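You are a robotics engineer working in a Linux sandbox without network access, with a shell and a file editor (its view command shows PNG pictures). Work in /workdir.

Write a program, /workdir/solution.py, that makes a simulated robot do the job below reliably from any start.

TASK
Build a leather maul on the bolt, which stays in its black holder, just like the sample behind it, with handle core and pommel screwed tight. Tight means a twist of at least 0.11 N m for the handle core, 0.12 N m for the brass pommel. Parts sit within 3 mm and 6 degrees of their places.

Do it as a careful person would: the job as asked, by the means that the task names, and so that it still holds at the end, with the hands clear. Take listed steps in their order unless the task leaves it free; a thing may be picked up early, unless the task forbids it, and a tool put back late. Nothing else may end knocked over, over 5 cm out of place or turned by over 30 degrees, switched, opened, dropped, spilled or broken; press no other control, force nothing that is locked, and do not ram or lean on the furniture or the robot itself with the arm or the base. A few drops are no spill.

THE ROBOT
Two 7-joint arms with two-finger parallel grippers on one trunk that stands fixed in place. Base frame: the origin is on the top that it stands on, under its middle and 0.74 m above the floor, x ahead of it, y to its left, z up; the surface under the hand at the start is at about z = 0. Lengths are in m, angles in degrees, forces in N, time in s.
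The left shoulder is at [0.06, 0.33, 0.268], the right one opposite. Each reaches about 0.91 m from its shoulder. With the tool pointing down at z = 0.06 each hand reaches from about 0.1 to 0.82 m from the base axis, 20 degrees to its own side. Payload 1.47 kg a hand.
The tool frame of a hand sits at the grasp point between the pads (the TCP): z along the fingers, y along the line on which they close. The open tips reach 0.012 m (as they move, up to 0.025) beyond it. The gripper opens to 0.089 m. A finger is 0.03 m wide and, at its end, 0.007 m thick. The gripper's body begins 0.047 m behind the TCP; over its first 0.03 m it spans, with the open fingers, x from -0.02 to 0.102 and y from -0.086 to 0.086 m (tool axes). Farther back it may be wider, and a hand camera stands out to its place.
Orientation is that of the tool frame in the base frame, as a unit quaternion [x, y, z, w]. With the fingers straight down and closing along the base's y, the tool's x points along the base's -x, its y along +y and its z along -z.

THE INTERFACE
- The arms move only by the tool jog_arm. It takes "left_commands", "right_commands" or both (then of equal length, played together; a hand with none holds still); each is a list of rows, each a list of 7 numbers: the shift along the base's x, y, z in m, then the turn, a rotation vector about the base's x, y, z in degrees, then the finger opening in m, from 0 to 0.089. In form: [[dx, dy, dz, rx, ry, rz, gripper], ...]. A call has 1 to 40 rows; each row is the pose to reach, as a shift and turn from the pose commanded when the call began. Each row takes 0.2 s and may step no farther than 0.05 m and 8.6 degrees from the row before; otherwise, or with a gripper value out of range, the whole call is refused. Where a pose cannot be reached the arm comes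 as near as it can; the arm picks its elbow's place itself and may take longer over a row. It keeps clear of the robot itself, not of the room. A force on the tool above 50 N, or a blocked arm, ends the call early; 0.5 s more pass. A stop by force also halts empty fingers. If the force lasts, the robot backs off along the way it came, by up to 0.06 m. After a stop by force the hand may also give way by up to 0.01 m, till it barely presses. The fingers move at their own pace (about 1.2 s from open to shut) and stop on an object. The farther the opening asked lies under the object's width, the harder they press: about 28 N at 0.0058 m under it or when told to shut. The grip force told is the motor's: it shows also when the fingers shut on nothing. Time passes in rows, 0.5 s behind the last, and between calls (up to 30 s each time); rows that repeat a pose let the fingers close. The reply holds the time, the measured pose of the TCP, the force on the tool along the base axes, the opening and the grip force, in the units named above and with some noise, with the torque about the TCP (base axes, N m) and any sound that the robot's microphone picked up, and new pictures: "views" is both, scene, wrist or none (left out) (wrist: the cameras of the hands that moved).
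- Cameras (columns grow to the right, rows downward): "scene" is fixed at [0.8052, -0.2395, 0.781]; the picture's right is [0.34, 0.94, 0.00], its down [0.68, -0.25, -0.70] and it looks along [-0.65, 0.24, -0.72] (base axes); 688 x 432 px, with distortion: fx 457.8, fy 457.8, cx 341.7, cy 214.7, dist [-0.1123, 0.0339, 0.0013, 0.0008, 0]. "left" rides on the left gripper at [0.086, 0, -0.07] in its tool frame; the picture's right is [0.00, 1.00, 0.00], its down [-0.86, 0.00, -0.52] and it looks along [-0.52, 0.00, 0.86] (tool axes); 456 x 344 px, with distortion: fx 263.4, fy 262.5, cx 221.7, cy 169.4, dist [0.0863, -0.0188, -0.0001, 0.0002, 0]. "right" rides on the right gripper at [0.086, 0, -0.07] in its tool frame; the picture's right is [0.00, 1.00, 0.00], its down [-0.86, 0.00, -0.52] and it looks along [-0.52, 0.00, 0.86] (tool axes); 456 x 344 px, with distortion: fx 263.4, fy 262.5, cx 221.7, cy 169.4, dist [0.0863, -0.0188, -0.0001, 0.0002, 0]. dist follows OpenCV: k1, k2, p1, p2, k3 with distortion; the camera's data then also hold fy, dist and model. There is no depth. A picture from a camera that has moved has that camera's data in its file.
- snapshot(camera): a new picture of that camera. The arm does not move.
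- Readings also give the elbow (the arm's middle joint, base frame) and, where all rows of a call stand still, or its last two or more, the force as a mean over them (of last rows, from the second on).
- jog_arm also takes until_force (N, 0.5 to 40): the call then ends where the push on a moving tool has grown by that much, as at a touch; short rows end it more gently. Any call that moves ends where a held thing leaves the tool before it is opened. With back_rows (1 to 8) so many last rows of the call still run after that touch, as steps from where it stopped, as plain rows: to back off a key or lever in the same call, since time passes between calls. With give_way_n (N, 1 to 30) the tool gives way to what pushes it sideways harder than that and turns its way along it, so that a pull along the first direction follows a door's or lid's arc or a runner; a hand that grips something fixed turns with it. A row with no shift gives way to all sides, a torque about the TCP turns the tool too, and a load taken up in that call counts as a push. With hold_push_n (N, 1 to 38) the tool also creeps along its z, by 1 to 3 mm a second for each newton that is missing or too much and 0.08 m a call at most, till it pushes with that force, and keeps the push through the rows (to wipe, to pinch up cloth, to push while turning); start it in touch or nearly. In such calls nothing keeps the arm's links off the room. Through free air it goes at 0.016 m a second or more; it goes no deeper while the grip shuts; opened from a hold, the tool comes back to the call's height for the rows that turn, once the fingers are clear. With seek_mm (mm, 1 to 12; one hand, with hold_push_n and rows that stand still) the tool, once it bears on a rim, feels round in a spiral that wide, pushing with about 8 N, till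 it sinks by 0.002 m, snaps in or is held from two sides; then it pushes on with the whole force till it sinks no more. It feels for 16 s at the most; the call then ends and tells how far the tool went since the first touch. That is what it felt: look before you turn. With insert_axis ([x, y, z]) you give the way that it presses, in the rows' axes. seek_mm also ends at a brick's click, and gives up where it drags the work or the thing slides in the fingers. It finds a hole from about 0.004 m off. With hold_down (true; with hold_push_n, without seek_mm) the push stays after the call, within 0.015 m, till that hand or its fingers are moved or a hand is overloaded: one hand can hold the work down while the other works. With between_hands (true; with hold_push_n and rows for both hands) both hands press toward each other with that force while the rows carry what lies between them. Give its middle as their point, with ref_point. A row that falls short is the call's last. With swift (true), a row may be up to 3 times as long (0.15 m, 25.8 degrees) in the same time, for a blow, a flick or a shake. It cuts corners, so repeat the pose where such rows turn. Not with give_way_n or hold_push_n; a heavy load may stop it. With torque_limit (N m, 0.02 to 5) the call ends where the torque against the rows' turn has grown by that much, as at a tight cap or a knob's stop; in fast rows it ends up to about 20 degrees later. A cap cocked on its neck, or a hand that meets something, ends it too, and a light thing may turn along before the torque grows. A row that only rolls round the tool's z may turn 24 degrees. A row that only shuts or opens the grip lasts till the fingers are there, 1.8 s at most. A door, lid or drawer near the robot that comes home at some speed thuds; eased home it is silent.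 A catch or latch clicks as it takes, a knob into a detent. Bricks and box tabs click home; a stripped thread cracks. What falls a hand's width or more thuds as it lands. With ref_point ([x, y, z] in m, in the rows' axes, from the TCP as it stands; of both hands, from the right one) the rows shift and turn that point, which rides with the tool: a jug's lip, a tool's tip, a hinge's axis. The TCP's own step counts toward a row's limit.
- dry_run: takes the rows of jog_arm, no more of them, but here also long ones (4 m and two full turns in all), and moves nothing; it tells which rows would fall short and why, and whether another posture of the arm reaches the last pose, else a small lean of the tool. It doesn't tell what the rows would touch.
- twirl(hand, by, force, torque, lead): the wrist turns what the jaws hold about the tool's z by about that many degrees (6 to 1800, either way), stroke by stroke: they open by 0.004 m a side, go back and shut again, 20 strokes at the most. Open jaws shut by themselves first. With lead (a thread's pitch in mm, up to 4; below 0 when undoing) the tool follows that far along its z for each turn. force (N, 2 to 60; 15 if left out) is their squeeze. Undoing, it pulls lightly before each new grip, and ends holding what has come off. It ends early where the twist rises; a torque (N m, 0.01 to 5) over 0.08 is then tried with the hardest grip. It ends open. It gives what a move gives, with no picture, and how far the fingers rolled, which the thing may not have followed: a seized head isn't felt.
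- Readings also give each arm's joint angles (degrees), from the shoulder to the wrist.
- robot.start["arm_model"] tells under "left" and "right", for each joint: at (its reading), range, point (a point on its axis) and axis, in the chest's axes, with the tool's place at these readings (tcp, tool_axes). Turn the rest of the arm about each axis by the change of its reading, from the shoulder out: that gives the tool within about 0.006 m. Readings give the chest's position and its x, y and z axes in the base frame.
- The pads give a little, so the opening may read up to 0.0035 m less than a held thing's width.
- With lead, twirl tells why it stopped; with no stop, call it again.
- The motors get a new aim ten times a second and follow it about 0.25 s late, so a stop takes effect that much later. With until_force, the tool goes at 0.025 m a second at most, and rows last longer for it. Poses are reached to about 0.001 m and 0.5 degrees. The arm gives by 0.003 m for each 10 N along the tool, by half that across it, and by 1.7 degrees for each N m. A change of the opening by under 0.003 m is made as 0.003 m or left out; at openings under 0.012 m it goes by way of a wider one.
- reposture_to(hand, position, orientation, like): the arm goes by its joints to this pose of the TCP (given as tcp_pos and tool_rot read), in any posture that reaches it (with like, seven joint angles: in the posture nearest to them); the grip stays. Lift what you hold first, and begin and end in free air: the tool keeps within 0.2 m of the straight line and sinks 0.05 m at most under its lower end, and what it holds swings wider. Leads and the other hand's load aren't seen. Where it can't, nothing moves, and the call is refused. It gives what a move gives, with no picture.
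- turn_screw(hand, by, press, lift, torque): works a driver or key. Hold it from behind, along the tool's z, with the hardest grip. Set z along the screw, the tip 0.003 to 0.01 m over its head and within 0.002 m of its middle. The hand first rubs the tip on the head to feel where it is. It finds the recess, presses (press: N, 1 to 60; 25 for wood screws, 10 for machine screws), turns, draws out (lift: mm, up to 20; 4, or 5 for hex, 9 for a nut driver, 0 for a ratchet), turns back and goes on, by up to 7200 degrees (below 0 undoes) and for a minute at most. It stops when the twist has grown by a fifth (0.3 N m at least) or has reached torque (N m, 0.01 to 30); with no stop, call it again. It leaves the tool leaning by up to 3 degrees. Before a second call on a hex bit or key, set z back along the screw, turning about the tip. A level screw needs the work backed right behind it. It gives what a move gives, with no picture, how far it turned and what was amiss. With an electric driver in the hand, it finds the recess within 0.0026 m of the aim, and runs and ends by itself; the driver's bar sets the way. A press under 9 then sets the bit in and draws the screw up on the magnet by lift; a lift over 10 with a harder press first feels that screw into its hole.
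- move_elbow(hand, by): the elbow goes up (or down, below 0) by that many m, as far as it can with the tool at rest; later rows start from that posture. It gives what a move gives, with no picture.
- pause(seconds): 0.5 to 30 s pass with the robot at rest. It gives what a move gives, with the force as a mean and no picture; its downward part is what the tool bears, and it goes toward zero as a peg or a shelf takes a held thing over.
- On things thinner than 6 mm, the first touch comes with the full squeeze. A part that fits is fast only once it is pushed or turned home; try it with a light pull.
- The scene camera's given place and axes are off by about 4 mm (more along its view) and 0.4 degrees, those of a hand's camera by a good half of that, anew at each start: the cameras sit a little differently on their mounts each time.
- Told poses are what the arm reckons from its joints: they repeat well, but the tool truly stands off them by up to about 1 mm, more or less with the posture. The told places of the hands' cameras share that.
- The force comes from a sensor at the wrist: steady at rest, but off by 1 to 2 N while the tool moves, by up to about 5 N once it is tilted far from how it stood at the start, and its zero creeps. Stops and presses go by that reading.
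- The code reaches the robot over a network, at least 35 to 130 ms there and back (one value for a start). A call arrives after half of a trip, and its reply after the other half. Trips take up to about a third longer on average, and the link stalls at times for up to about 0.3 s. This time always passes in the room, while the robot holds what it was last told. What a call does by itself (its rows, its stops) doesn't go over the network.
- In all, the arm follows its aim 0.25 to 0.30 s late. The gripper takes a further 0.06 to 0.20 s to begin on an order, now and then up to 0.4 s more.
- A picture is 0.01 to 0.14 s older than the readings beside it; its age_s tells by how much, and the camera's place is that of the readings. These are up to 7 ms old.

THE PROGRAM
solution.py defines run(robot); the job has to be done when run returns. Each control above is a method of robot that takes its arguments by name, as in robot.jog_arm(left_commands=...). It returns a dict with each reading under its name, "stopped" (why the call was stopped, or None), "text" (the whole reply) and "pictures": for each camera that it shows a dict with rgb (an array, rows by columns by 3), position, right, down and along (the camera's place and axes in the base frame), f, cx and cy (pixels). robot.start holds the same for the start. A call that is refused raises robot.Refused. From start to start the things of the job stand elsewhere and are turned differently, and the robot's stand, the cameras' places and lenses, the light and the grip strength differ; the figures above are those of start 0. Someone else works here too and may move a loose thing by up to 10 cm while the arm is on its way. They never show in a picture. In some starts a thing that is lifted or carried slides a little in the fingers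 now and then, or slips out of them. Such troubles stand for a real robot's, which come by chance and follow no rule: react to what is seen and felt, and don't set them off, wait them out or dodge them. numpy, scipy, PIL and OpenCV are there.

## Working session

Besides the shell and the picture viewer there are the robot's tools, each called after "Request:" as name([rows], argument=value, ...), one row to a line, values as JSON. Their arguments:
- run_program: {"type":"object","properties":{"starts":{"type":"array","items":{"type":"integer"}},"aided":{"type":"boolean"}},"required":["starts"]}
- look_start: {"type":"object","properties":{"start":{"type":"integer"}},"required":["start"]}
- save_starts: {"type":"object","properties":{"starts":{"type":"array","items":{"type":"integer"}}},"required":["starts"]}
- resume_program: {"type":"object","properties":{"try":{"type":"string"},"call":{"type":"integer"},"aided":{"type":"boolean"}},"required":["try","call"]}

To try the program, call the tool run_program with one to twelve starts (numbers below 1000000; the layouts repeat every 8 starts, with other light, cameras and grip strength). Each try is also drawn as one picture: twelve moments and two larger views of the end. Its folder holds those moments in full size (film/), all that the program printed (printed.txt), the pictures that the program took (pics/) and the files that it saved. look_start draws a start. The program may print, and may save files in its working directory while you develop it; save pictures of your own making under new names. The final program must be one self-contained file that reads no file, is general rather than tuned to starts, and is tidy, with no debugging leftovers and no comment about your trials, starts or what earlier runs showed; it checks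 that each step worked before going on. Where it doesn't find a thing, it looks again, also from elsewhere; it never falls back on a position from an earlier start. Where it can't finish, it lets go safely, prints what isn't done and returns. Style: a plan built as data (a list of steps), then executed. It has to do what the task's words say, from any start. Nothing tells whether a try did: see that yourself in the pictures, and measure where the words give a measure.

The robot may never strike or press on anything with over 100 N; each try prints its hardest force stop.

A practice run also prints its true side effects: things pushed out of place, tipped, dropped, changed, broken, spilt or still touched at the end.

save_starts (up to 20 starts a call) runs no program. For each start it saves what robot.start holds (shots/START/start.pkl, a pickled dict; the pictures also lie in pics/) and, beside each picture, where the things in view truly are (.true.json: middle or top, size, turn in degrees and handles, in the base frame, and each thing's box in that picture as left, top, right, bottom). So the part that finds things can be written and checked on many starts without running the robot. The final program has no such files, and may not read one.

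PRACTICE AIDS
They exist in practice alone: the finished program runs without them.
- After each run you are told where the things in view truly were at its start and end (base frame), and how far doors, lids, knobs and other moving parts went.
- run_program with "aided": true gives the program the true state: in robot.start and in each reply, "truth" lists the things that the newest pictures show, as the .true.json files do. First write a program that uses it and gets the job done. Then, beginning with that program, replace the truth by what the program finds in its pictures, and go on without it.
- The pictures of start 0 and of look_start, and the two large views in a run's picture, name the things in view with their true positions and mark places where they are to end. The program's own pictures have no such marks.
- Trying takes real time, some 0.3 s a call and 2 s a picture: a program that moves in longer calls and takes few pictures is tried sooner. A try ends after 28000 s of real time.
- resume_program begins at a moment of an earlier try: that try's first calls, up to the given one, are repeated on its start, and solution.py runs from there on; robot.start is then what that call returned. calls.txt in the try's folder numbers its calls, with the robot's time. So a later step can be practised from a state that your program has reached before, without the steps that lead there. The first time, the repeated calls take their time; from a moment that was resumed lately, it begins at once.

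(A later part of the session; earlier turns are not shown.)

```bash
cd /workdir && ls && wc -l src/*.py && cat src/a_kin.py && cat src/d_rig.py
```

```text
__pycache__
arm.py
base.py
build.sh
dev.py
exp.sh
fake.py
geo.py
kin.py
mont.py
ov.py
pics
runs
shots
solution.py
src
start0
t_c.py
t_col.py
t_col2.py
t_det.py
t_f.py
t_g.py
t_kin.py
t_meas.py
t_p.py
t_r.py
t_r2.py
t_s.py
t_sh.py
t_sh2.py
t_sh3.py
t_v.py
tmp
  292 src/a_kin.py
  268 src/b_vis.py
  196 src/c_find.py
  205 src/d_rig.py
  319 src/e_job.py
   45 src/x_survey.py
   84 src/z_dev.py
 1409 total
import heapq
from dataclasses import dataclass, field

import cv2
import numpy as np
from scipy.ndimage import map_coordinates, maximum_filter
from scipy.optimize import least_squares, linear_sum_assignment
from scipy.spatial.transform import Rotation

HANDS = ("right", "left")
UP = np.array([0.0, 0.0, 1.0])


class Failed(Exception):
    """A step could not be done."""


# --------------------------------------------------------------------------------------------
# The arms. Figures are those of the right arm with all joints at zero, from its shoulder;
# the left arm is its mirror image.
# --------------------------------------------------------------------------------------------

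SHOULDER = np.array([0.06, -0.33, 0.268])
MIRROR = {"right": np.array([1.0, 1.0, 1.0]), "left": np.array([1.0, -1.0, 1.0])}
ELBOW = np.array([0.0525, 0.0, 0.293])
WRIST = np.array([-0.025, 0.0, 0.6355])
TCP = np.array([-0.101, 0.0, 0.8825])
JOINT_POINTS = (np.zeros(3), np.zeros(3), np.zeros(3), ELBOW, WRIST, WRIST, TCP)
TOOL_FLIP = np.array([-1.0, -1.0, 1.0])
JOINT_LOW = np.array([-165.0, -105.0, -165.0, 30.0, -150.0, -80.0, -160.0])
JOINT_HIGH = np.array([165.0, 105.0, 165.0, 174.0, 150.0, 150.0, 160.0])
PARKED = np.array([95.0, 0.0, -125.0, 90.0, 0.0, 90.0, 0.0])
PALM_DEPTH = 0.047
FULL_OPENING = 0.089

LINK_CAPSULES = (
    (1, (0, 0, -0.20), (0, 0, -0.11), 0.047),
    (1, (0, 0, -0.08), (0, -0.003, 0), 0.050),
    (2, (0, 0.03, 0), (0, 0.085, 0), 0.052),
    (2, (0, 0.088, 0.03), (0, 0.085, 0.10), 0.044),
    (2, (0, 0.05, 0.12), (0, 0, 0.14), 0.048),
    (3, (0, 0, 0.18), (0.0525, 0.02, 0.293), 0.052),
    (4, (0.0525, -0.02, 0.293), (0.0525, -0.07, 0.293), 0.050),
    (4, (0.01, -0.065, 0.31), (-0.025, -0.05, 0.35), 0.046),
    (4, (-0.025, 0, 0.37), (-0.025, 0, 0.49), 0.043),
    (5, (-0.025, -0.03, 0.53), (-0.025, -0.065, 0.57), 0.034),
    (5, (-0.025, -0.06, 0.60), (-0.025, -0.055, 0.6355), 0.038),
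    (6, (-0.025, -0.025, 0.6355), (-0.025, 0.008, 0.6355), 0.045),
    (6, (-0.06, 0, 0.625), (-0.095, 0, 0.62), 0.044),
    (6, (-0.101, 0, 0.645), (-0.101, 0, 0.7325), 0.040),
)


def beads(start, end, radius, spacing=0.035):
    """Spheres (x, y, z, radius) along a line."""
    count = int(np.ceil(np.linalg.norm(np.subtract(end, start)) / spacing)) + 1
    return np.column_stack([np.linspace(start, end, count), np.full(count, radius)])


LINK_SPHERES = np.vstack([beads(*capsule[1:]) for capsule in LINK_CAPSULES])
LINK_OF_SPHERE = np.concatenate([[c[0]] * len(beads(*c[1:])) for c in LINK_CAPSULES])


def unit(v):
    return v / np.maximum(np.linalg.norm(v, axis=-1, keepdims=True), 1e-12)


def dot(a, b):
    return np.sum(a * b, axis=-1)


def wrap(degrees):
    return (degrees + 180.0) % 360.0 - 180.0


def turn(axis, degrees):
    """Rotation matrices about the y or z axis, for any array of angles."""
    c, s = np.cos(np.radians(degrees)), np.sin(np.radians(degrees))
    o, i = np.zeros_like(c), np.ones_like(c)
    cells = {"y": [c, o, s, o, i, o, -s, o, c], "z": [c, -s, o, s, c, o, o, o, i]}[axis]
    return np.stack(cells, axis=-1).reshape(np.shape(c) + (3, 3))


def tool_axes(yaw, tilt=0.0):
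    """Fingers down, the camera on the side of `yaw`; a tilt leans the hand away from it."""
    return turn("z", yaw) @ np.diag([1.0, -1.0, -1.0]) @ turn("y", tilt)


def link_frames(joints):
    """Rotation and shift of each link of the right arm, for an array of postures."""
    rot = np.broadcast_to(np.eye(3), (len(joints), 3, 3))
    pos = np.broadcast_to(SHOULDER, (len(joints), 3))
    frames = []
    for i, point in enumerate(JOINT_POINTS):
        turned = rot @ turn("zy"[i % 2], joints[:, i])
        rot, pos = turned, pos + (rot - turned) @ point
        frames.append((rot, pos))
    return frames


def forward(hand, joints):
    """Places and axes of the tool for an array of postures."""
    rot, pos = link_frames(np.atleast_2d(joints))[-1]
    mirror = MIRROR[hand]
    return (rot @ TCP + pos) * mirror, rot * TOOL_FLIP * np.outer(mirror, mirror)


def inverse(hand, pos, axes, swing, flipped):
    """Postures that reach the poses, or NaN. `swing` sets the wrist round the tool's axis."""
    mirror = MIRROR[hand]
    rot7 = axes * np.outer(mirror, mirror) * TOOL_FLIP
    z6 = rot7[..., 2]
    reach = pos * mirror - SHOULDER
    inward = unit(dot(reach, z6)[..., None] * z6 - reach)
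    angle = np.radians(swing)[..., None]
    x6 = np.cos(angle) * inward + np.sin(angle) * np.cross(z6, inward)
    y6 = np.cross(z6, x6)
    q7 = np.arctan2(dot(rot7[..., 0], y6), dot(rot7[..., 0], x6))
    wrist = reach + (WRIST - TCP)[0] * x6 + (WRIST - TCP)[2] * z6
    fore = WRIST - ELBOW
    with np.errstate(invalid="ignore", divide="ignore"):
        bend = np.arccos((dot(wrist, wrist) - ELBOW @ ELBOW - fore @ fore)
                         / (2 * np.linalg.norm(ELBOW) * np.linalg.norm(fore)))
        q4 = bend + np.arctan2(ELBOW[0], ELBOW[2]) - np.arctan2(fore[0], fore[2])
        rot4 = turn("y", np.degrees(q4))
        local = ELBOW + rot4 @ fore
        slope = np.arctan2(local[..., 0], local[..., 2])
        line = unit(wrist)
        across = unit(y6 - dot(y6, line)[..., None] * line)
        share = (-dot(y6, line) / dot(y6, across) / np.tan(q4 - slope))[..., None]
        outward = share * across + np.sqrt(1 - share ** 2) * np.cross(across, line)
    rot3 = np.stack([outward, np.cross(line, outward), line], axis=-1) @ turn("y", -np.degrees(slope))
    sign = np.where(flipped, -1.0, 1.0)
    q1 = np.arctan2(sign * rot3[..., 1, 2], sign * rot3[..., 0, 2])
    q2 = sign * np.arccos(np.clip(rot3[..., 2, 2], -1, 1))
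    q3 = np.arctan2(sign * rot3[..., 2, 1], -sign * rot3[..., 2, 0])
    rest = np.swapaxes(rot3 @ rot4, -1, -2) @ np.stack(np.broadcast_arrays(x6, y6, z6), axis=-1)
    q5 = np.arctan2(-rest[..., 0, 1], rest[..., 1, 1])
    q6 = np.arctan2(-rest[..., 2, 0], rest[..., 2, 2])
    return np.degrees(np.stack(np.broadcast_arrays(q1, q2, q3, q4, q5, q6, q7), axis=-1))


def in_range(joints):
    return np.all((joints >= JOINT_LOW) & (joints <= JOINT_HIGH), axis=-1)


def tip_reach(opening):
    """How far the finger tips stand out beyond the TCP; they swing on 55 mm links."""
    return np.sqrt(0.055 ** 2 - (opening / 2 - 0.009) ** 2) - 0.030


def hand_spheres(opening):
    """The gripper as spheres in the tool frame."""
    tip, pad = tip_reach(opening), opening / 2
    half = [(x, pad + 0.0035, tip - 0.004, 0.004) for x in (-0.0115, 0.0, 0.0115)]
    half += [(x, pad + 0.005, tip - 0.016, 0.007) for x in (-0.009, 0.009)]
    half += [(x, pad + 0.007, tip - 0.032, 0.009) for x in (-0.008, 0.008)]
    half += [(0, pad + 0.013, tip - 0.046, 0.015), (0, pad + 0.024, tip - 0.060, 0.013),
             (0, 0.046 + 0.32 * opening, -0.04 - 0.33 * opening, 0.013),
             (0, 0.032, -0.067, 0.022), (0, 0.023, -0.095, 0.030), (0, 0.012, -0.130, 0.038),
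             (0, 0.044, -0.168, 0.015)]
    middle = [(0, 0, -0.067, 0.022), (-0.041, 0, -0.100, 0.025), (-0.041, 0, -0.125, 0.025),
              (0.087, 0, -0.072, 0.022), (0.055, 0, -0.100, 0.012)]
    half = np.array(half)
    return np.vstack([half, half * [1, -1, 1, 1], middle])


def arm_spheres(hand, joints, tool_spheres):
    """Centres (posture, sphere, 3) and radii of the links' spheres, then of the tool's."""
    frames = link_frames(joints)
    centres = [LINK_SPHERES[LINK_OF_SPHERE == i + 1, :3] @ np.swapaxes(rot, 1, 2) + pos[:, None]
               for i, (rot, pos) in enumerate(frames[:6])]
    rot, pos = frames[6]
    on_tool = tool_spheres[:, :3] * MIRROR[hand] * TOOL_FLIP + TCP
    centres.append(on_tool @ np.swapaxes(rot, 1, 2) + pos[:, None])
    radii = np.concatenate([LINK_SPHERES[:, 3], tool_spheres[:, 3]])
    return np.concatenate(centres, axis=1) * MIRROR[hand], radii


# --------------------------------------------------------------------------------------------
# Free space and paths through it
# --------------------------------------------------------------------------------------------

WALL_X = -0.175
TRUNK_SPHERES = np.vstack([beads((0, 0, 0.10), (-0.14, 0, 0.85), 0.020, 0.025),
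                           beads((-0.07, 0.008, 0.092), (0.048, 0.008, 0.092), 0.022, 0.02),
                           beads((-0.07, -0.008, 0.092), (0.048, -0.008, 0.092), 0.022, 0.02)])
TRUNK_PILLARS = [(0, 0, 0.050, 0.047), (0, 0, 0.042, 0.085),
                 (0.06, 0.33, 0.064, 0.012), (0.06, -0.33, 0.064, 0.012)]
NEIGHBOURS = ((0.42, 0.07), (0.55, 0.33))   # beyond this |y|, other work stands this high


def sphere_gaps(centres, radii, others, other_radii):
    squares = (dot(centres, centres)[..., None] + dot(others, others)[..., None, :]
               - 2 * centres @ np.swapaxes(others, -1, -2))
    return np.sqrt(np.maximum(squares, 0)) - radii[:, None] - other_radii


def pillar_gaps(centres, radii, pillars):
    """Gaps to upright cylinders (x, y, radius, top) that stand on the bench."""
    aside = np.hypot(centres[..., 0, None] - pillars[:, 0],
                     centres[..., 1, None] - pillars[:, 1]) - pillars[:, 2]
    above = centres[..., 2, None] - pillars[:, 3]
    outside = np.hypot(np.maximum(aside, 0), np.maximum(above, 0))
    return outside + np.minimum(np.maximum(aside, above), 0) - radii[:, None]


class Space:
    """What one arm has to keep clear of, given the other arm's posture."""

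    def __init__(self, hand, other_joints, pillars):
        self.hand = hand
        other = HANDS[1 - HANDS.index(hand)]
        centres, radii = arm_spheres(other, other_joints[None], hand_spheres(FULL_OPENING))
        self.spheres = np.vstack([TRUNK_SPHERES, np.column_stack([centres[0], radii])])
        self.pillars = np.array(TRUNK_PILLARS + list(pillars), float)

    def clearance(self, joints, tool_spheres, bench=True):
        """The least gap at each posture. The links are known less exactly than the hand."""
        centres, radii = arm_spheres(self.hand, np.atleast_2d(joints), tool_spheres)
        link = np.concatenate([LINK_OF_SPHERE, np.full(len(tool_spheres), 7)])
        radii = radii + np.where(link < 7, 0.004, 0.0)
        own, outer, moving = link <= 2, link >= 5, link >= 2
        c, r = centres[:, moving], radii[moving]
        gaps = [sphere_gaps(c, r, self.spheres[:, :3], self.spheres[:, 3]).min(axis=(1, 2)),
                sphere_gaps(centres[:, outer], radii[outer], centres[:, own], radii[own]).min(axis=(1, 2)),
                pillar_gaps(centres[:, outer], radii[outer], self.pillars).min(axis=(1, 2)),
                (c[..., 0] - r - WALL_X).min(axis=1)]
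        for beyond, height in NEIGHBOURS:
            gaps.append((np.maximum(beyond - np.abs(c[..., 1]), c[..., 2] - height) - r).min(axis=1))
        solid = np.ones(len(r), bool) if bench else r > 0.01
        gaps.append((c[:, solid, 2] - r[solid]).min(axis=1))
        return np.min(gaps, axis=0)


def stopovers(hand, start, goal, rng, count):
    """Postures with the fingers down that a path may pass through."""
    ends, _ = forward(hand, np.array([start, goal]))
    pos = rng.uniform((0.16, -0.36, 0.07), (0.48, 0.36, 0.40), (count, 3))
    near = ends[rng.integers(0, 2, count)] + rng.uniform((0, -0.06, 0), (0.16, 0.06, 0.25), (count, 3))
    pos = np.where(rng.random((count, 1)) < 0.5, near, pos)
    joints = inverse(hand, pos, tool_axes(np.zeros(count)), rng.uniform(-30, 30, count),
                     rng.random(count) < 0.5)
    share = np.clip(rng.uniform(-0.5, 1.5, count), 0, 1)
    joints[:, 6] = start[6] + share * (goal[6] - start[6])
    return joints[in_range(joints)]


def find_path(space, start, goal, tool_spheres, rng, margin=0.025):
    """Postures from start to goal between which the joints can move straight, or None."""
    ends = np.array([start, goal])
    end_pos, _ = forward(space.hand, ends)
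    end_gap = space.clearance(ends, tool_spheres)
    end_gap = np.minimum(0.7 * end_gap, end_gap - 0.002)

    def clear(joints):
        pos, _ = forward(space.hand, joints)
        away = np.linalg.norm(pos[:, None] - end_pos, axis=2)
        need = np.minimum(margin, (end_gap + 0.1 * away).min(axis=1))
        return space.clearance(joints, tool_spheres) >= need

    def line_clear(a, b):
        line = np.linspace(a, b, int(np.abs(b - a).max() / 1.5) + 3)
        return clear(line[::6]).all() and clear(line).all()

    if line_clear(start, goal):
        return [goal]
    for count in (200, 600):
        nodes = stopovers(space.hand, start, goal, rng, count)
        nodes = np.vstack([ends, nodes[clear(nodes)]])
        heights = forward(space.hand, nodes)[0][:, 2]
        cost = np.linalg.norm((nodes[:, None] - nodes) * [1, 1, 0.7, 1, 0.5, 0.5, 0.2], axis=2)
        cost += 10 + 50 * heights
        queue, came_from = [(0.0, 0.0, 0, 0)], {}
        for _ in range(4 * count):
            if not queue:
                break
            _, spent, node, parent = heapq.heappop(queue)
            if node in came_from or (node and not line_clear(nodes[parent], nodes[node])):
                continue
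            came_from[node] = parent
            if node == 1:
                path = []
                while node:
                    path.insert(0, nodes[node])
                    node = came_from[node]
                return path
            for i in set(range(len(nodes))) - set(came_from):
                ahead = 0.0 if i == 1 else 1.5 * cost[i, 1]
                heapq.heappush(queue, (spent + cost[node, i] + ahead, spent + cost[node, i], i, node))
    return None



# --------------------------------------------------------------------------------------------
# Moving
# --------------------------------------------------------------------------------------------

class Mishap(Failed):
    """Something went wrong that a fresh look and another try may mend."""


class Rig:
    """The robot's readings and its basic moves."""

    def __init__(self, robot):
        self.robot = robot
        self.state = dict(robot.start)
        self.opening = dict.fromkeys(HANDS, FULL_OPENING)
        self.mount = {hand: np.zeros(6) for hand in HANDS}
        self.wood = dict.fromkeys(HANDS)
        self.aim = {hand: (self.pos(hand), self.axes(hand)) for hand in HANDS}

    def call(self, control, **arguments):
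        try:
            reply = getattr(self.robot, control)(**arguments)
        except self.robot.Refused as refusal:
            raise Mishap(f"{control} was refused: {refusal}") from refusal
        self.state.update(reply)
        return reply["stopped"]

    def read(self, hand, name):
        return np.array(self.state[f"{hand}_{name}"], float)

    def pos(self, hand):
        return self.read(hand, "tcp_pos")

    def axes(self, hand):
        return Rotation.from_quat(self.read(hand, "tool_rot")).as_matrix()

    def joints(self, hand):
        return self.read(hand, "joint angles")

    def gap(self, hand):
        return float(self.read(hand, "finger_gap"))

    def look(self, hand):
        self.call("snapshot", camera=hand)
        view = View(self.state["pictures"][hand], self.gap(hand), self.mount[hand], self.wood[hand])
        self.wood[hand] = view.wood
        return view

    def jog(self, hand, steps, **options):
        """Rows of a shift and a turn; tells why the call stopped early, or None."""
        rows = [[*map(float, step), float(self.opening[hand])] for step in steps]
        stopped = self.call("jog_arm", **{f"{hand}_commands": rows}, **options)
        (pos, axes), shift = self.aim[hand], np.array(rows[-1][:3])
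        self.aim[hand] = (pos + shift, Rotation.from_rotvec(rows[-1][3:6], degrees=True).as_matrix() @ axes)
        if stopped and "row's line" in stopped:
            self.aim[hand] = (pos + unit(shift) * (unit(shift) @ (self.pos(hand) - pos)), axes)
        elif stopped or "hold_push_n" in options or np.linalg.norm(pos + shift - self.pos(hand)) > 0.004:
            self.aim[hand] = (self.pos(hand), self.axes(hand))
        return stopped

    def move(self, hand, pos, axes=None, pace=0.02, **options):
        """Go straight to a pose, by `pace` metres a row at most."""
        turning = np.zeros(3)
        if axes is not None:
            turning = Rotation.from_matrix(axes @ self.aim[hand][1].T).as_rotvec(degrees=True)
        shift = pos - self.aim[hand][0]
        count = int(np.clip(np.ceil(max(np.linalg.norm(shift) / pace, np.linalg.norm(turning) / 5)), 1, 40))
        return self.jog(hand, np.linspace(0, np.append(shift, turning), count + 1)[1:], **options)

    def set_fingers(self, hand, opening):
        if abs(opening - self.opening[hand]) > 1e-6:
            self.opening[hand] = opening
            self.jog(hand, np.zeros((2, 6)))

    def follow(self, hand, path):
        """Go through the postures, in steps short enough to keep the arm on their line."""
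        posture = self.joints(hand)
        for goal in path:
            count = int(np.ceil(np.max(np.abs(goal - posture) / [40, 40, 40, 40, 40, 40, 100])))
            for joints in np.linspace(posture, goal, count + 1)[1:]:
                pos, axes = forward(hand, joints)
                stopped = self.call("reposture_to", hand=hand, position=pos[0].tolist(), like=joints.tolist(),
                                    orientation=Rotation.from_matrix(axes[0]).as_quat().tolist())
                self.aim[hand] = (self.pos(hand), self.axes(hand)) if stopped else (pos[0], axes[0])
                if stopped:
                    raise Mishap(f"the {hand} arm was stopped: {stopped}")
            posture = goal


# --------------------------------------------------------------------------------------------
# Choosing postures
# --------------------------------------------------------------------------------------------

YAWS = np.arange(-180.0, 180.0, 10.0)
SWINGS = np.array([0.0, -15.0, 15.0, -30.0, 30.0, -45.0, 45.0])
TILTS = (0, -10, 10, -20, 20, 30, 40, 50)
SLANTS = np.vstack([0 * UP, 0.2 * round_about(6), 0.5 * round_about(8)])
LEAST_CLEARANCE, GOOD_CLEARANCE = 0.003, 0.010
TIP_HEIGHT = 0.002
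CORE_HOLD = 0.085
PLAY, SQUEEZE = 0.012, 0.008


def other_hand(hand):
    return HANDS[1 - HANDS.index(hand)]


def stand_pillars(place):
    x, y = place[:2]
    return [(x + dx, y + dy, 0.030, 0.008) for dx in (-0.018, 0.018) for dy in (-0.028, 0.028)] + [
        (x, y, 0.031, SEAT)]


def part_pillars(shape, foot):
    rod = [(*foot[:2], shape.rod[0], foot[2] + CORE_TOP)] if shape.rod else []
    return [(*foot[:2], shape.radius, foot[2] + shape.height)] + rod


def width_of(shape):
    return 2 * (shape.rod[0] if shape.rod else shape.radius)


def hold_offset(shape, tilt):
    """Where the foot of an upright part lies in the tool frame, held with that tilt."""
    tip, lean = tip_reach(width_of(shape)), np.radians(tilt)
    down = tool_axes(0.0, tilt).T @ -UP
    if shape.rod:
        return np.array([0.0, 0.0, tip - 0.014]) + CORE_HOLD * down
    if tilt == 0:
        return np.array([0.0, 0.0, tip + TIP_HEIGHT])
    corner = np.array([-0.015 * np.sign(tilt), 0.0, tip])
    depth = min(0.65 * shape.height, 0.008) - TIP_HEIGHT
    inward = (min(depth / np.tan(abs(lean)), 0.03 * np.cos(lean)) - depth * np.tan(abs(lean))) / 2
    return corner + TIP_HEIGHT * down + inward * np.sign(tilt) * np.cross([0.0, 1.0, 0.0], down)


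@dataclass
class Hold:
    """A part in a hand: its foot and its upward axis in the tool frame."""
    hand: str
    name: str
    tilt: float
    foot: np.ndarray
    up: np.ndarray

    @property
    def shape(self):
        return SHAPES[self.name]

    def spheres(self):
        shape = self.shape
        radius = shape.height / 2
        aside = np.cross(self.up, [0.0, 1.0, 0.0])
        rim = round_about(10) @ np.array([aside, np.cross(self.up, aside), self.up]) * (shape.radius - 0.6 * radius)
        spheres = [np.column_stack([self.foot + self.up * radius + rim, np.full(10, radius)])]
        if shape.rod:
            spheres.append(beads(self.foot + self.up * 0.02, self.foot + self.up * 0.12, 0.008, 0.012))
        return np.vstack(spheres)


@dataclass
class Reach:
    """A hand's way to a place: its pose there, and its postures there, just above and high up."""
    hand: str
    tilt: float
    pos: np.ndarray
    axes: np.ndarray
    postures: np.ndarray
    clearance: float
    cost: float


def best_reach(space, now, place, offset, tilt, lifts, tool_spheres, yaws=YAWS, enough=0.02):
    """The best way to bring the tool's point `offset` down to `place` from above, or None."""
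    yaw, swing, flipped = (a.ravel() for a in np.meshgrid(yaws, SWINGS, [False, True]))
    axes = tool_axes(yaw, np.full(len(yaw), float(tilt)))
    pos = place - axes @ offset
    low, high = lifts[0] * UP, lifts[1] * UP + SLANTS * (lifts[1] - lifts[0])
    shifts = np.vstack([0 * UP, low, (low + high) / 2, high])
    postures = inverse(space.hand, pos[:, None] + shifts, axes[:, None], swing[:, None], flipped[:, None])
    usable = in_range(postures) & (np.abs(postures - postures[:, 1:2]).max(axis=2) < 35)
    effort = np.abs(postures[:, 1] - now) @ [0.2, 0.3, 0.2, 0.1, 0.1, 0.1, 0.08] + np.abs(swing)
    choices = np.flatnonzero(usable[:, :2].all(axis=1))

    def cost_of(i, clearance):
        return effort[i] + 300 * max(0.0, 1 - clearance / enough) ** 2

    best = None
    for i in choices[np.argsort(effort[choices])]:
        limit = np.inf if best is None else best.cost
        if effort[i] > limit:
            break
        below = space.clearance(postures[i, :2], tool_spheres, bench=False).min()
        if below < LEAST_CLEARANCE or cost_of(i, below) > limit:
            continue
        above = np.zeros(len(shifts))
        above[usable[i]] = space.clearance(postures[i, usable[i]], tool_spheres, bench=False)
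        above = np.minimum(above[2:].reshape(2, -1).min(axis=0), min(below, enough))
        way = np.argmax(above > above.max() - 0.0005)
        if above[way] >= LEAST_CLEARANCE and cost_of(i, above[way]) < limit:
            best = Reach(space.hand, tilt, pos[i], axes[i], postures[i, [0, 1, 2 + len(SLANTS) + way]],
                         above[way], cost_of(i, above[way]))
    return best
```

```bash
cd /workdir && cat src/e_job.py && cat src/z_dev.py && cat build.sh exp.sh tmp/e1.py
```

```text
# --------------------------------------------------------------------------------------------
# The job
# --------------------------------------------------------------------------------------------

LOOKOUTS = ((0.44, 0.20, 0.27), (0.28, 0.17, 0.24), (0.20, -0.20, 0.26))   # y to the hand's own side
UNSEEN_BENCH = [(0.23, 0.0, 0.5, 0.14)]
UNSEEN_SAMPLE = [(0.03, y, 0.065, 0.27) for y in (-0.135, 0.135)]
BEHIND_HOLDER = ((-0.08, 0.20), (-0.30, 0.30))
ARM_COLUMNS = [(0.06, y, 0.047, 0.32) for y in (-0.33, 0.33)]
TRIES = 8


class Job:
    """What is known of the bench and of the maul so far, and the steps that work on them."""

    def __init__(self, robot):
        self.rig = Rig(robot)
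        self.rng = np.random.default_rng(0)
        self.parts, self.built, self.washers = [], [], []
        self.bolt, self.sample, self.hold = {}, None, None
        self.surveyed = False

    # What stands in the way

    def stack_top(self):
        return SEAT + sum(SHAPES[name].height for name in self.built)

    def rod_top(self):
        return GRIP_FOOT - SHAPES[CORE].height + CORE_TOP if CORE in self.built else BOLT_TOP

    def pillars(self, but=None):
        pillars = [] if self.surveyed else list(UNSEEN_BENCH)
        if self.sample is None:
            pillars += UNSEEN_SAMPLE
        else:
            x, y = self.sample[:2]
            pillars += stand_pillars(self.sample) + [(x, y, 0.030, 0.07), (x, y, 0.024, 0.11), (x, y, 0.018, 0.25)]
            pillars += [(x + 0.040, y + along, 0.007, 0.032) for along in np.linspace(-0.045, 0.045, 10)]
        if self.bolt:
            foot = np.mean(list(self.bolt.values()), axis=0) * [1, 1, 0] + SEAT * UP
            pillars += stand_pillars(foot) + [(*foot[:2], 0.007, self.rod_top())]
            for name in self.built:
                pillars.append(part_pillars(SHAPES[name], foot)[0])
                foot = foot + SHAPES[name].height * UP
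        return pillars + [pillar for part in self.parts if part is not but
                          for pillar in part_pillars(part.shape, part.foot)]

    def hidden(self, view, foot):
        """Whether something tall stands between the camera and the foot."""
        tall = np.array([p for p in self.pillars() + TRUNK_PILLARS + ARM_COLUMNS
                         if p[3] > 0.022 and np.hypot(*(p[:2] - foot[:2])) > 0.01 and p not in UNSEEN_BENCH])
        line = np.linspace(foot + 0.01 * UP, view.pos, 60)
        return pillar_gaps(line, np.full(len(line), 0.002), tall).min() < 0

    # Going about

    def tool_spheres(self, hand):
        spheres = hand_spheres(self.rig.gap(hand))
        return np.vstack([spheres, self.hold.spheres()]) if self.hold and self.hold.hand == hand else spheres

    def go(self, hand, goal):
        space = Space(hand, self.rig.joints(other_hand(hand)), self.pillars())
        path = find_path(space, self.rig.joints(hand), goal, self.tool_spheres(hand), self.rng)
        if path is None:
            raise Mishap(f"no free way was found for the {hand} arm")
        self.rig.follow(hand, path)

    def parked(self, hand):
        return np.linalg.norm(self.rig.pos(hand) - forward(hand, PARKED)[0][0]) < 0.01

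    def travel(self, hand, goal):
        """Take the hand to the posture, with the other arm out of the way."""
        if not self.parked(other_hand(hand)):
            self.go(other_hand(hand), PARKED)
        self.go(hand, goal)

    def reach(self, hand, place, offset, tilt, lifts, tool_spheres, but=None, **options):
        space = Space(hand, PARKED, self.pillars(but))
        return best_reach(space, self.rig.joints(hand), np.asarray(place, float), offset, tilt, lifts,
                          tool_spheres, **options)

    def look_from(self, hand, place, yaw=0.0, tilt=0.0):
        """A picture with the tool at the place, or None if it can't go there."""
        reach = self.reach(hand, place, np.zeros(3), tilt, (0.0, 0.0), self.tool_spheres(hand),
                           yaws=[yaw], enough=0.03)
        if reach is None:
            return None
        self.travel(hand, reach.postures[0])
        return self.rig.look(hand)

    # Finding things

    def survey(self):
        sightings = [sighting for hand in HANDS for sighting in self.survey_with(hand)]
        self.parts = [part for part in merge(sightings) if part.weight > 0.55]
        self.surveyed = True

    def survey_with(self, hand):
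        side = np.array([1.0, -MIRROR[hand][1], 1.0])
        views = [view for place in LOOKOUTS if (view := self.look_from(hand, place * side))]
        if self.sample is None:
            self.read_sample(hand, views)
        holder = find_holder(views)
        if holder is None:
            raise Mishap("the holder was not seen")
        close = [view for yaw in (80.0, 0.0, -80.0)
                 if (view := self.look_from(hand, holder + [0.02, 0.0, 0.20], yaw))]
        sightings = [s for view in views + close for s in sight_parts(view) if not self.hidden(view, s.foot)]
        rings = [[s for s in part.sightings if s.name == part.name] for part in merge(sightings)
                 if part.shape.bore]
        marks = [[(s.view, s.foot) for s in seen] for seen in rings if len(seen) > 1]
        self.rig.mount[hand] = calibrate(marks)
        top = find_bolt(close, holder).foot
        tips = [(view, fit_outline([view], bolt_outline, top).foot) for view in close]
        marks = [[(s.view, fit_shape([s.view], SHAPES[s.name], s.foot, reaches=(4, 2, 1.5)).foot) for s in seen]
                 for seen in rings if len(seen) > 1]
        self.rig.mount[hand] = calibrate(marks + [tips])
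        bolt = find_bolt(close, holder)
        if bolt.score < 0.45:
            raise Mishap("the bolt was not seen")
        self.bolt[hand] = bolt.foot
        for s in sightings:
            s.view.remount(self.rig.mount[hand])
            s.foot = fit_shape([s.view], SHAPES[s.name], s.foot, reaches=(4, 2, 1.5)).foot
        return sightings

    def read_sample(self, hand, earlier):
        for y in (0.13, -0.13, 0.0, 0.22, -0.22):
            view = self.look_from(hand, (0.24, y, 0.27), tilt=-25.0)
            foot = view and find_maul(view, BEHIND_HOLDER)
            if foot is not None:
                self.sample = fit_outline([view, *earlier], grip_outline, foot, (5, 3, 2, 1.5)).foot
                self.washers = read_grip(view, foot)
                return
        raise Mishap("the sample was not seen")

    def refresh(self, view, around, span=0.13):
        """Bring what is known of the parts near a place up to date with a picture."""
        area = [(max(middle - span, low), min(middle + span, high)) for middle, (low, high) in zip(around, BENCH)]
        seen = [s for s in sight_parts(view, area) if not self.hidden(view, s.foot)]
        for part in list(self.parts):
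            match = next((s for s in seen if np.linalg.norm(s.foot - part.foot) < 0.008), None)
            if match:
                seen.remove(match)
                part.add(match)
            elif not self.hidden(view, part.foot) and bare(view, part.foot):
                self.parts.remove(part)
        for sighting in seen:
            if sighting.score > 0.5:
                self.parts = [part for part in self.parts if np.linalg.norm(part.foot - sighting.foot) > 0.025]
                self.parts.insert(0, Part(sighting.name, sighting.foot, [sighting]))

    def choose(self, name):
        """A part of that name; the bench is searched again if none is known."""
        places = [(hand, np.array(place) * [1.0, -MIRROR[hand][1], 1.0]) for hand in HANDS for place in LOOKOUTS]
        while not any(part.name == name for part in self.parts):
            if not places:
                raise Failed(f"no {name} was found")
            view = self.look_from(*places.pop(0))
            if view:
                self.refresh(view, (0.2, 0.0), 0.5)
        return [part for part in self.parts if part.name == name]

    # Taking parts

    def plan_grasp(self, parts):
        """The part that is best to take and the way to it: upright if there is room for that."""
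        options = []
        for tilt in TILTS:
            for part in parts:
                shape = part.shape
                lifts = (0.03, 0.085) if shape.rod else (0.04, 0.135)
                for hand in HANDS:
                    reach = self.reach(hand, part.foot, hold_offset(shape, tilt), tilt, lifts,
                                       hand_spheres(width_of(shape) + PLAY), but=part)
                    if reach:
                        options.append((reach.cost + (30 if tilt else 0) + 0.5 * abs(tilt), part, reach))
            if any(reach.clearance >= GOOD_CLEARANCE for _, _, reach in options):
                break
        if not options:
            raise Failed(f"the {parts[0].name} is out of reach")
        return min(options, key=lambda option: option[0])[1:]

    def take(self, name):
        rig, shape = self.rig, SHAPES[name]
        part, reach = self.plan_grasp(self.choose(name))
        hand, planned, width = reach.hand, part.foot, width_of(shape)
        rig.set_fingers(hand, width + PLAY)
        self.travel(hand, reach.postures[2])
        self.refresh(rig.look(hand), planned)
        space = Space(hand, PARKED, self.pillars(but=part))
        if (part not in self.parts or part.name != name or np.linalg.norm(part.foot - planned) > 0.004
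                or space.clearance(reach.postures, hand_spheres(width + PLAY), bench=False).min()
                < min(reach.clearance, GOOD_CLEARANCE) - 0.003):
            raise Mishap(f"things near the {name} have been moved")
        rig.follow(hand, reach.postures[1:2])
        try:
            self.close_on(part, reach)
        finally:
            rig.move(hand, forward(hand, reach.postures[1])[0][0], pace=0.012)
            rig.follow(hand, reach.postures[2:])

    def close_on(self, part, reach):
        rig, hand, shape = self.rig, reach.hand, part.shape
        fit = fit_shape([rig.look(hand)], shape, part.foot, reaches=(6, 4, 2, 1.5))
        if fit.score < 0.35 or np.linalg.norm(fit.foot - part.foot) > 0.005:
            raise Mishap(f"the {part.name} is no longer where it was")
        part.foot = fit.foot
        pos = fit.foot - reach.axes @ hold_offset(shape, reach.tilt)
        if rig.move(hand, pos + 0.022 * UP, reach.axes, until_force=6) or rig.move(
                hand, pos, reach.axes, pace=0.003, until_force=6):
            raise Mishap(f"the fingers met something beside the {part.name}")
        rig.set_fingers(hand, width_of(shape) - SQUEEZE)
        if not -0.0055 < rig.gap(hand) - width_of(shape) < 0.0015:
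            rig.set_fingers(hand, width_of(shape) + PLAY)
            raise Mishap(f"the fingers did not close on the {part.name}")
        self.parts.remove(part)
        axes = rig.axes(hand)
        foot = axes.T @ (fit.foot - rig.pos(hand)) * [1, 0, 1]
        self.hold = Hold(hand, part.name, reach.tilt, foot, unit(axes.T @ UP * [1, 0, 1]))

    def let_go(self):
        hold, self.hold = self.hold, None
        self.rig.set_fingers(hold.hand, width_of(hold.shape) + PLAY)

    def set_down(self):
        """Put the held part on a free spot of the bench."""
        rig, hold = self.rig, self.hold
        spots = bench_grid(0.0, 0.01, ((0.15, 0.405), (-0.12, 0.125))).reshape(-1, 3)
        room = pillar_gaps(spots, np.full(len(spots), hold.shape.radius), np.array(self.pillars() + TRUNK_PILLARS))
        tall = np.array(self.pillars() + TRUNK_PILLARS)[:, 3] > 0.05
        room = np.minimum(room[:, ~tall].min(axis=1), room[:, tall].min(axis=1) - 0.04)
        for spot in spots[np.argsort(-room)[:20]]:
            reach = self.reach(hold.hand, spot, hold.foot, hold.tilt, (0.03, 0.135),
                               hand_spheres(width_of(hold.shape) + PLAY))
            if reach and reach.clearance >= GOOD_CLEARANCE:
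                break
        else:
            raise Failed(f"there is no room to put the {hold.name} down")
        self.travel(hold.hand, reach.postures[2])
        rig.follow(hold.hand, reach.postures[1:2])
        if not rig.move(hold.hand, reach.pos + 0.006 * UP, reach.axes, until_force=5):
            rig.move(hold.hand, reach.pos - 0.001 * UP, pace=0.001, until_force=3)
        self.let_go()
        self.parts.insert(0, Part(hold.name, spot))
        rig.move(hold.hand, reach.pos + 0.03 * UP)
        rig.follow(hold.hand, reach.postures[2:])

    def fetch(self, name):
        """End with the named part held upright, straight below the hand."""
        while self.hold is None or self.hold.tilt:
            if self.hold:
                self.set_down()
            self.take(name)

    # Building

    def over_rod(self, height):
        """Bring the held part's foot above the rod; tells the tool's axes and its place for a foot at z = 0."""
        rig, hold = self.rig, self.hold
        place = self.bolt[hold.hand] * [1, 1, 0] + (self.rod_top() + 0.045) * UP
        reach = self.reach(hold.hand, place, hold.foot, 0, (0.0, 0.0), self.tool_spheres(hold.hand))
        if reach is None:
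            raise Failed("the bolt is out of reach")
        self.travel(hold.hand, reach.postures[0])
        view = rig.look(hold.hand)
        return reach.axes, reach.pos - place[2] * UP

    def thread(self, name):
        rig, shape = self.rig, SHAPES[name]
        self.fetch(name)
        hand = self.hold.hand
        shoulder = self.rod_top() - (CORE_TOP - SHAPES[CORE].rod[1] if CORE in self.built else 0.0)
        axes, base = self.over_rod(0)
        deepest = max(self.stack_top(), self.rod_top() - self.hold.foot[2] - PALM_DEPTH + 0.005)
        rig.move(hand, base + (self.rod_top() + 0.010) * UP, axes)
        rig.move(hand, base + (shoulder + 0.002) * UP, axes, until_force=6)
        if rig.move(hand, base + (shoulder - 0.006) * UP, pace=0.001, until_force=5):
            rig.jog(hand, np.zeros((3, 6)), hold_push_n=8, seek_mm=4)
        rig.move(hand, rig.aim[hand][0] * [1, 1, 0] + (base[2] + deepest + 0.001) * UP, pace=0.004, until_force=10)
        self.let_go()
        self.built.append(name)
        rig.move(hand, rig.aim[hand][0] * [1, 1, 0] + (self.rod_top() + 0.05) * UP)
        rig.look(hand)

    def screw(self, name, torque):
        rig = self.rig
        self.fetch(name)
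        hand = self.hold.hand
        axes, base = self.over_rod(0)
        rig.move(hand, base + (self.rod_top() + 0.010) * UP, axes)
        rig.move(hand, base + (self.rod_top() + 0.002) * UP, axes, until_force=6)
        rig.move(hand, base + (self.rod_top() - 0.008) * UP, pace=0.001, until_force=4)
        rig.look(hand)
        raise Failed("test")


def attempt(job, action, *arguments):
    for remaining in reversed(range(TRIES)):
        try:
            return action(job, *arguments)
        except Mishap as mishap:
            print(f"{mishap}; trying again")
            if not remaining:
                raise


def run(robot):
    job = Job(robot)
    attempt(job, Job.survey)
    steps = ([(Job.thread, name) for name in HEAD] + [(Job.screw, CORE, 0.18)]
             + [(Job.thread, name) for name in job.washers] + [(Job.screw, POMMEL, 0.18)])
    try:
        for step in steps:
            attempt(job, *step)
    except Failed as failure:
        print(failure)


# ---- development wrapper (not part of the final program)
import pickle as _pk, time as _time, traceback as _tb, builtins as _bi
np.set_printoptions(precision=1, suppress=True, linewidth=200)
_f = open("dbg.txt", "w")
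def dbg(*a): _f.write(" ".join(map(str, a)) + "\n"); _f.flush()
def print(*a): dbg("##", *a); _bi.print(*a)
_N = [0]; _T0 = _time.time(); _views = []
_call = Rig.call
def _logged(self, control, **k):
    _N[0] += 1
    try: r = _call(self, control, **k)
    except Exception as e:
        dbg(_N[0], control, "EXC", e); raise
    if control == "snapshot": dbg(_N[0], "snap", k["camera"]); return r
    h = k.get("hand") or ("left" if "left_commands" in k else "right")
    ex = {a: b for a, b in k.items() if a not in ("hand", "position", "orientation", "like") and not a.endswith("commands")}
    if "like" in k: ex["dq"] = int(np.abs(self.joints(h) - k["like"]).max())
    if h + "_commands" in k: c = k[h + "_commands"]; ex["n"] = len(c); ex["d"] = (np.array(c[-1]) * [1e3, 1e3, 1e3, 1, 1, 1, 1e3]).round(1).tolist()
    dbg(_N[0], "%.1f" % self.state["time_s"], control[:5], h[0], self.pos(h) * 1000, self.joints(h).round().astype(int), "F", self.read(h, "wrist_force"), "T", self.read(h, "ft_torque") * 100, "g %.1f" % (self.gap(h) * 1000), str(ex).replace("'", ""), r or "")
    extra = [l for l in self.state["text"].split("\n") if not l.startswith(("left_", "right_", "time_s", "chest")) and l.strip()]
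    if extra and (r or control not in ("reposture_to",) and (len(ex) > 3 or control != "jog_arm") or any(not l.startswith(("left joints allow", "right joints allow")) for l in extra)): dbg("     >", " | ".join(extra)[:600])
    return r
Rig.call = _logged
_ERR = []
def _track(name):
    f = getattr(Rig, name)
    def g(self, hand, *a, **k):
        r = f(self, hand, *a, **k)
        _ERR.append((name, hand, _N[0], self.pos(hand) - self.aim[hand][0], Rotation.from_matrix(self.axes(hand) @ self.aim[hand][1].T).as_rotvec(degrees=True), r, dict(k)))
        return r
    setattr(Rig, name, g)
_track("jog"); _track("follow")
_look = Rig.look
def _look2(self, hand):
    v = _look(self, hand); v.n = _N[0]
    j = _JOB[0]
    _views.append(dict(n=_N[0], hand=hand, pic=self.state["pictures"][hand], gap=self.gap(hand), mount=self.mount[hand], wood=v.wood, pos=self.pos(hand), axes=self.axes(hand),
                       hold=None if j.hold is None else dict(vars(j.hold)), built=list(j.built), bolt=dict(j.bolt), parts=[(p.name, p.foot) for p in j.parts], by=_tb.extract_stack()[-2].name))
    return v
Rig.look = _look2
_JOB = [None]; _STATES = {}
def _state(j):
    return dict(parts=[(p.name, p.foot.tolist(), p.weight) for p in j.parts], built=list(j.built), washers=j.washers, bolt={h: b.tolist() for h, b in j.bolt.items()},
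                sample=None if j.sample is None else j.sample.tolist(), mount={h: m.tolist() for h, m in j.rig.mount.items()}, wood={h: None if m is None else m.tolist() for h, m in j.rig.wood.items()},
                opening=dict(j.rig.opening), hold=None if j.hold is None else {k: (v.tolist() if isinstance(v, np.ndarray) else v) for k, v in vars(j.hold).items()})
_init = Job.__init__
def _init2(self, robot):
    _init(self, robot); _JOB[0] = self
Job.__init__ = _init2
def _wrap(name):
    f = getattr(Job, name)
    def g(self, *a, **k):
        if name in ("thread", "screw", "inspect"):
            _STATES[_N[0]] = _state(self)
            dbg("=====", name, *a, "after call", _N[0], "real %.0f" % (_time.time() - _T0))
        r = f(self, *a, **k)
        if name == "plan_grasp": dbg("  grasp", r[0].name, r[0].foot[:2] * 1000, r[1].hand, "tilt", r[1].tilt, "clear %.0f" % (r[1].clearance * 1000), r[1].postures[0].round().astype(int))
        if name == "survey":
            dbg("  bolt", {h: b * 1000 for h, b in self.bolt.items()}, "sample", self.sample * 1000, [w[:3] for w in self.washers])
            dbg("  parts", "; ".join("%s %d %d w%.1f" % (p.name, *p.foot[:2] * 1000, p.weight) for p in self.parts))
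        return r
    setattr(Job, name, g)
for _n in ("thread", "screw", "inspect", "plan_grasp", "survey"):
    if hasattr(Job, _n): _wrap(_n)
def _restore(robot, S):
    j = Job(robot); A = np.array
    j.parts = [Part(n, A(f), [Sighting(None, n, A(f), w, None)]) for n, f, w in S["parts"]]
    j.built, j.washers, j.bolt, j.sample, j.surveyed = S["built"], S["washers"], {h: A(b) for h, b in S["bolt"].items()}, A(S["sample"]), True
    j.rig.mount = {h: A(m) for h, m in S["mount"].items()}; j.rig.wood = {h: A(m) for h, m in S["wood"].items()}; j.rig.opening = S["opening"]
    if S["hold"]: j.hold = Hold(**{k: (A(v) if isinstance(v, list) else v) for k, v in S["hold"].items()})
    return j
_run = run
def run(robot):
    try:
        if "_experiment" in globals(): _experiment(robot)
        else: _run(robot)
    except Exception:
        dbg(_tb.format_exc()); _bi.print(_tb.format_exc()[-600:])
    finally:
        if _JOB[0]: _STATES[_N[0]] = _state(_JOB[0])
        _pk.dump(_ERR, open("err.pkl", "wb")); _pk.dump(_views, open("views.pkl", "wb")); _pk.dump(_STATES, open("states.pkl", "wb"))
        dbg("end real %.0f" % (_time.time() - _T0))
#!/bin/bash
# build.sh final | dev [extra files]
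cd /workdir
if [ "$1" = final ]; then cat src/[a-e]_*.py > solution.py; else shift; cat src/[a-e]_*.py src/z_dev.py "$@" > solution.py; fi
python3 -m py_compile solution.py && wc -l solution.py
#!/bin/bash
# exp.sh RUN CALL file : dev build that resumes with the job's state of that call
cd /workdir
python3 - "$1" "$2" > tmp/state.py <<'P'
import pickle,sys
S=pickle.load(open(f'runs/{sys.argv[1]}/states.pkl','rb')); k=int(sys.argv[2])
if k not in S: print(sorted(S),file=sys.stderr); k=min(c for c in S if c>=k)
print('_S=',repr(S[k]).replace('np.float64','').replace('np.int64','')); print('_N[0]=',sys.argv[2])
P
./build.sh dev tmp/state.py $3
def _experiment(robot):
    j=_restore(robot,_S); rig=j.rig; h='right'
    rows=[[0,0,-0.003*k,0,0,0,0.044] for k in range(1,9)]
    o=robot.dry_run(right_commands=rows); dbg({k:v for k,v in o.items()})
    o=robot.jog_arm(right_commands=rows); dbg({k:v for k,v in o.items() if not k.startswith(('left','right','chest')) and k!='text'}); dbg(o['text'][-700:])
    t=_time.time()
    o=robot.dry_run(right_commands=[[0,0,0.003*k,0,0,0,0.044] for k in range(1,9)]); dbg({k:v for k,v in o.items()}, _time.time()-t)
    o=robot.dry_run(right_commands=[[0,0.003*k,0.003*k,0,0,0,0.044] for k in range(1,20)]); dbg({k:v for k,v in o.items()}, _time.time()-t)
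    o=robot.dry_run(right_commands=[[0,0,0,0,0,8*k,0.044] for k in range(1,20)]); dbg({k:v for k,v in o.items()}, _time.time()-t)
```

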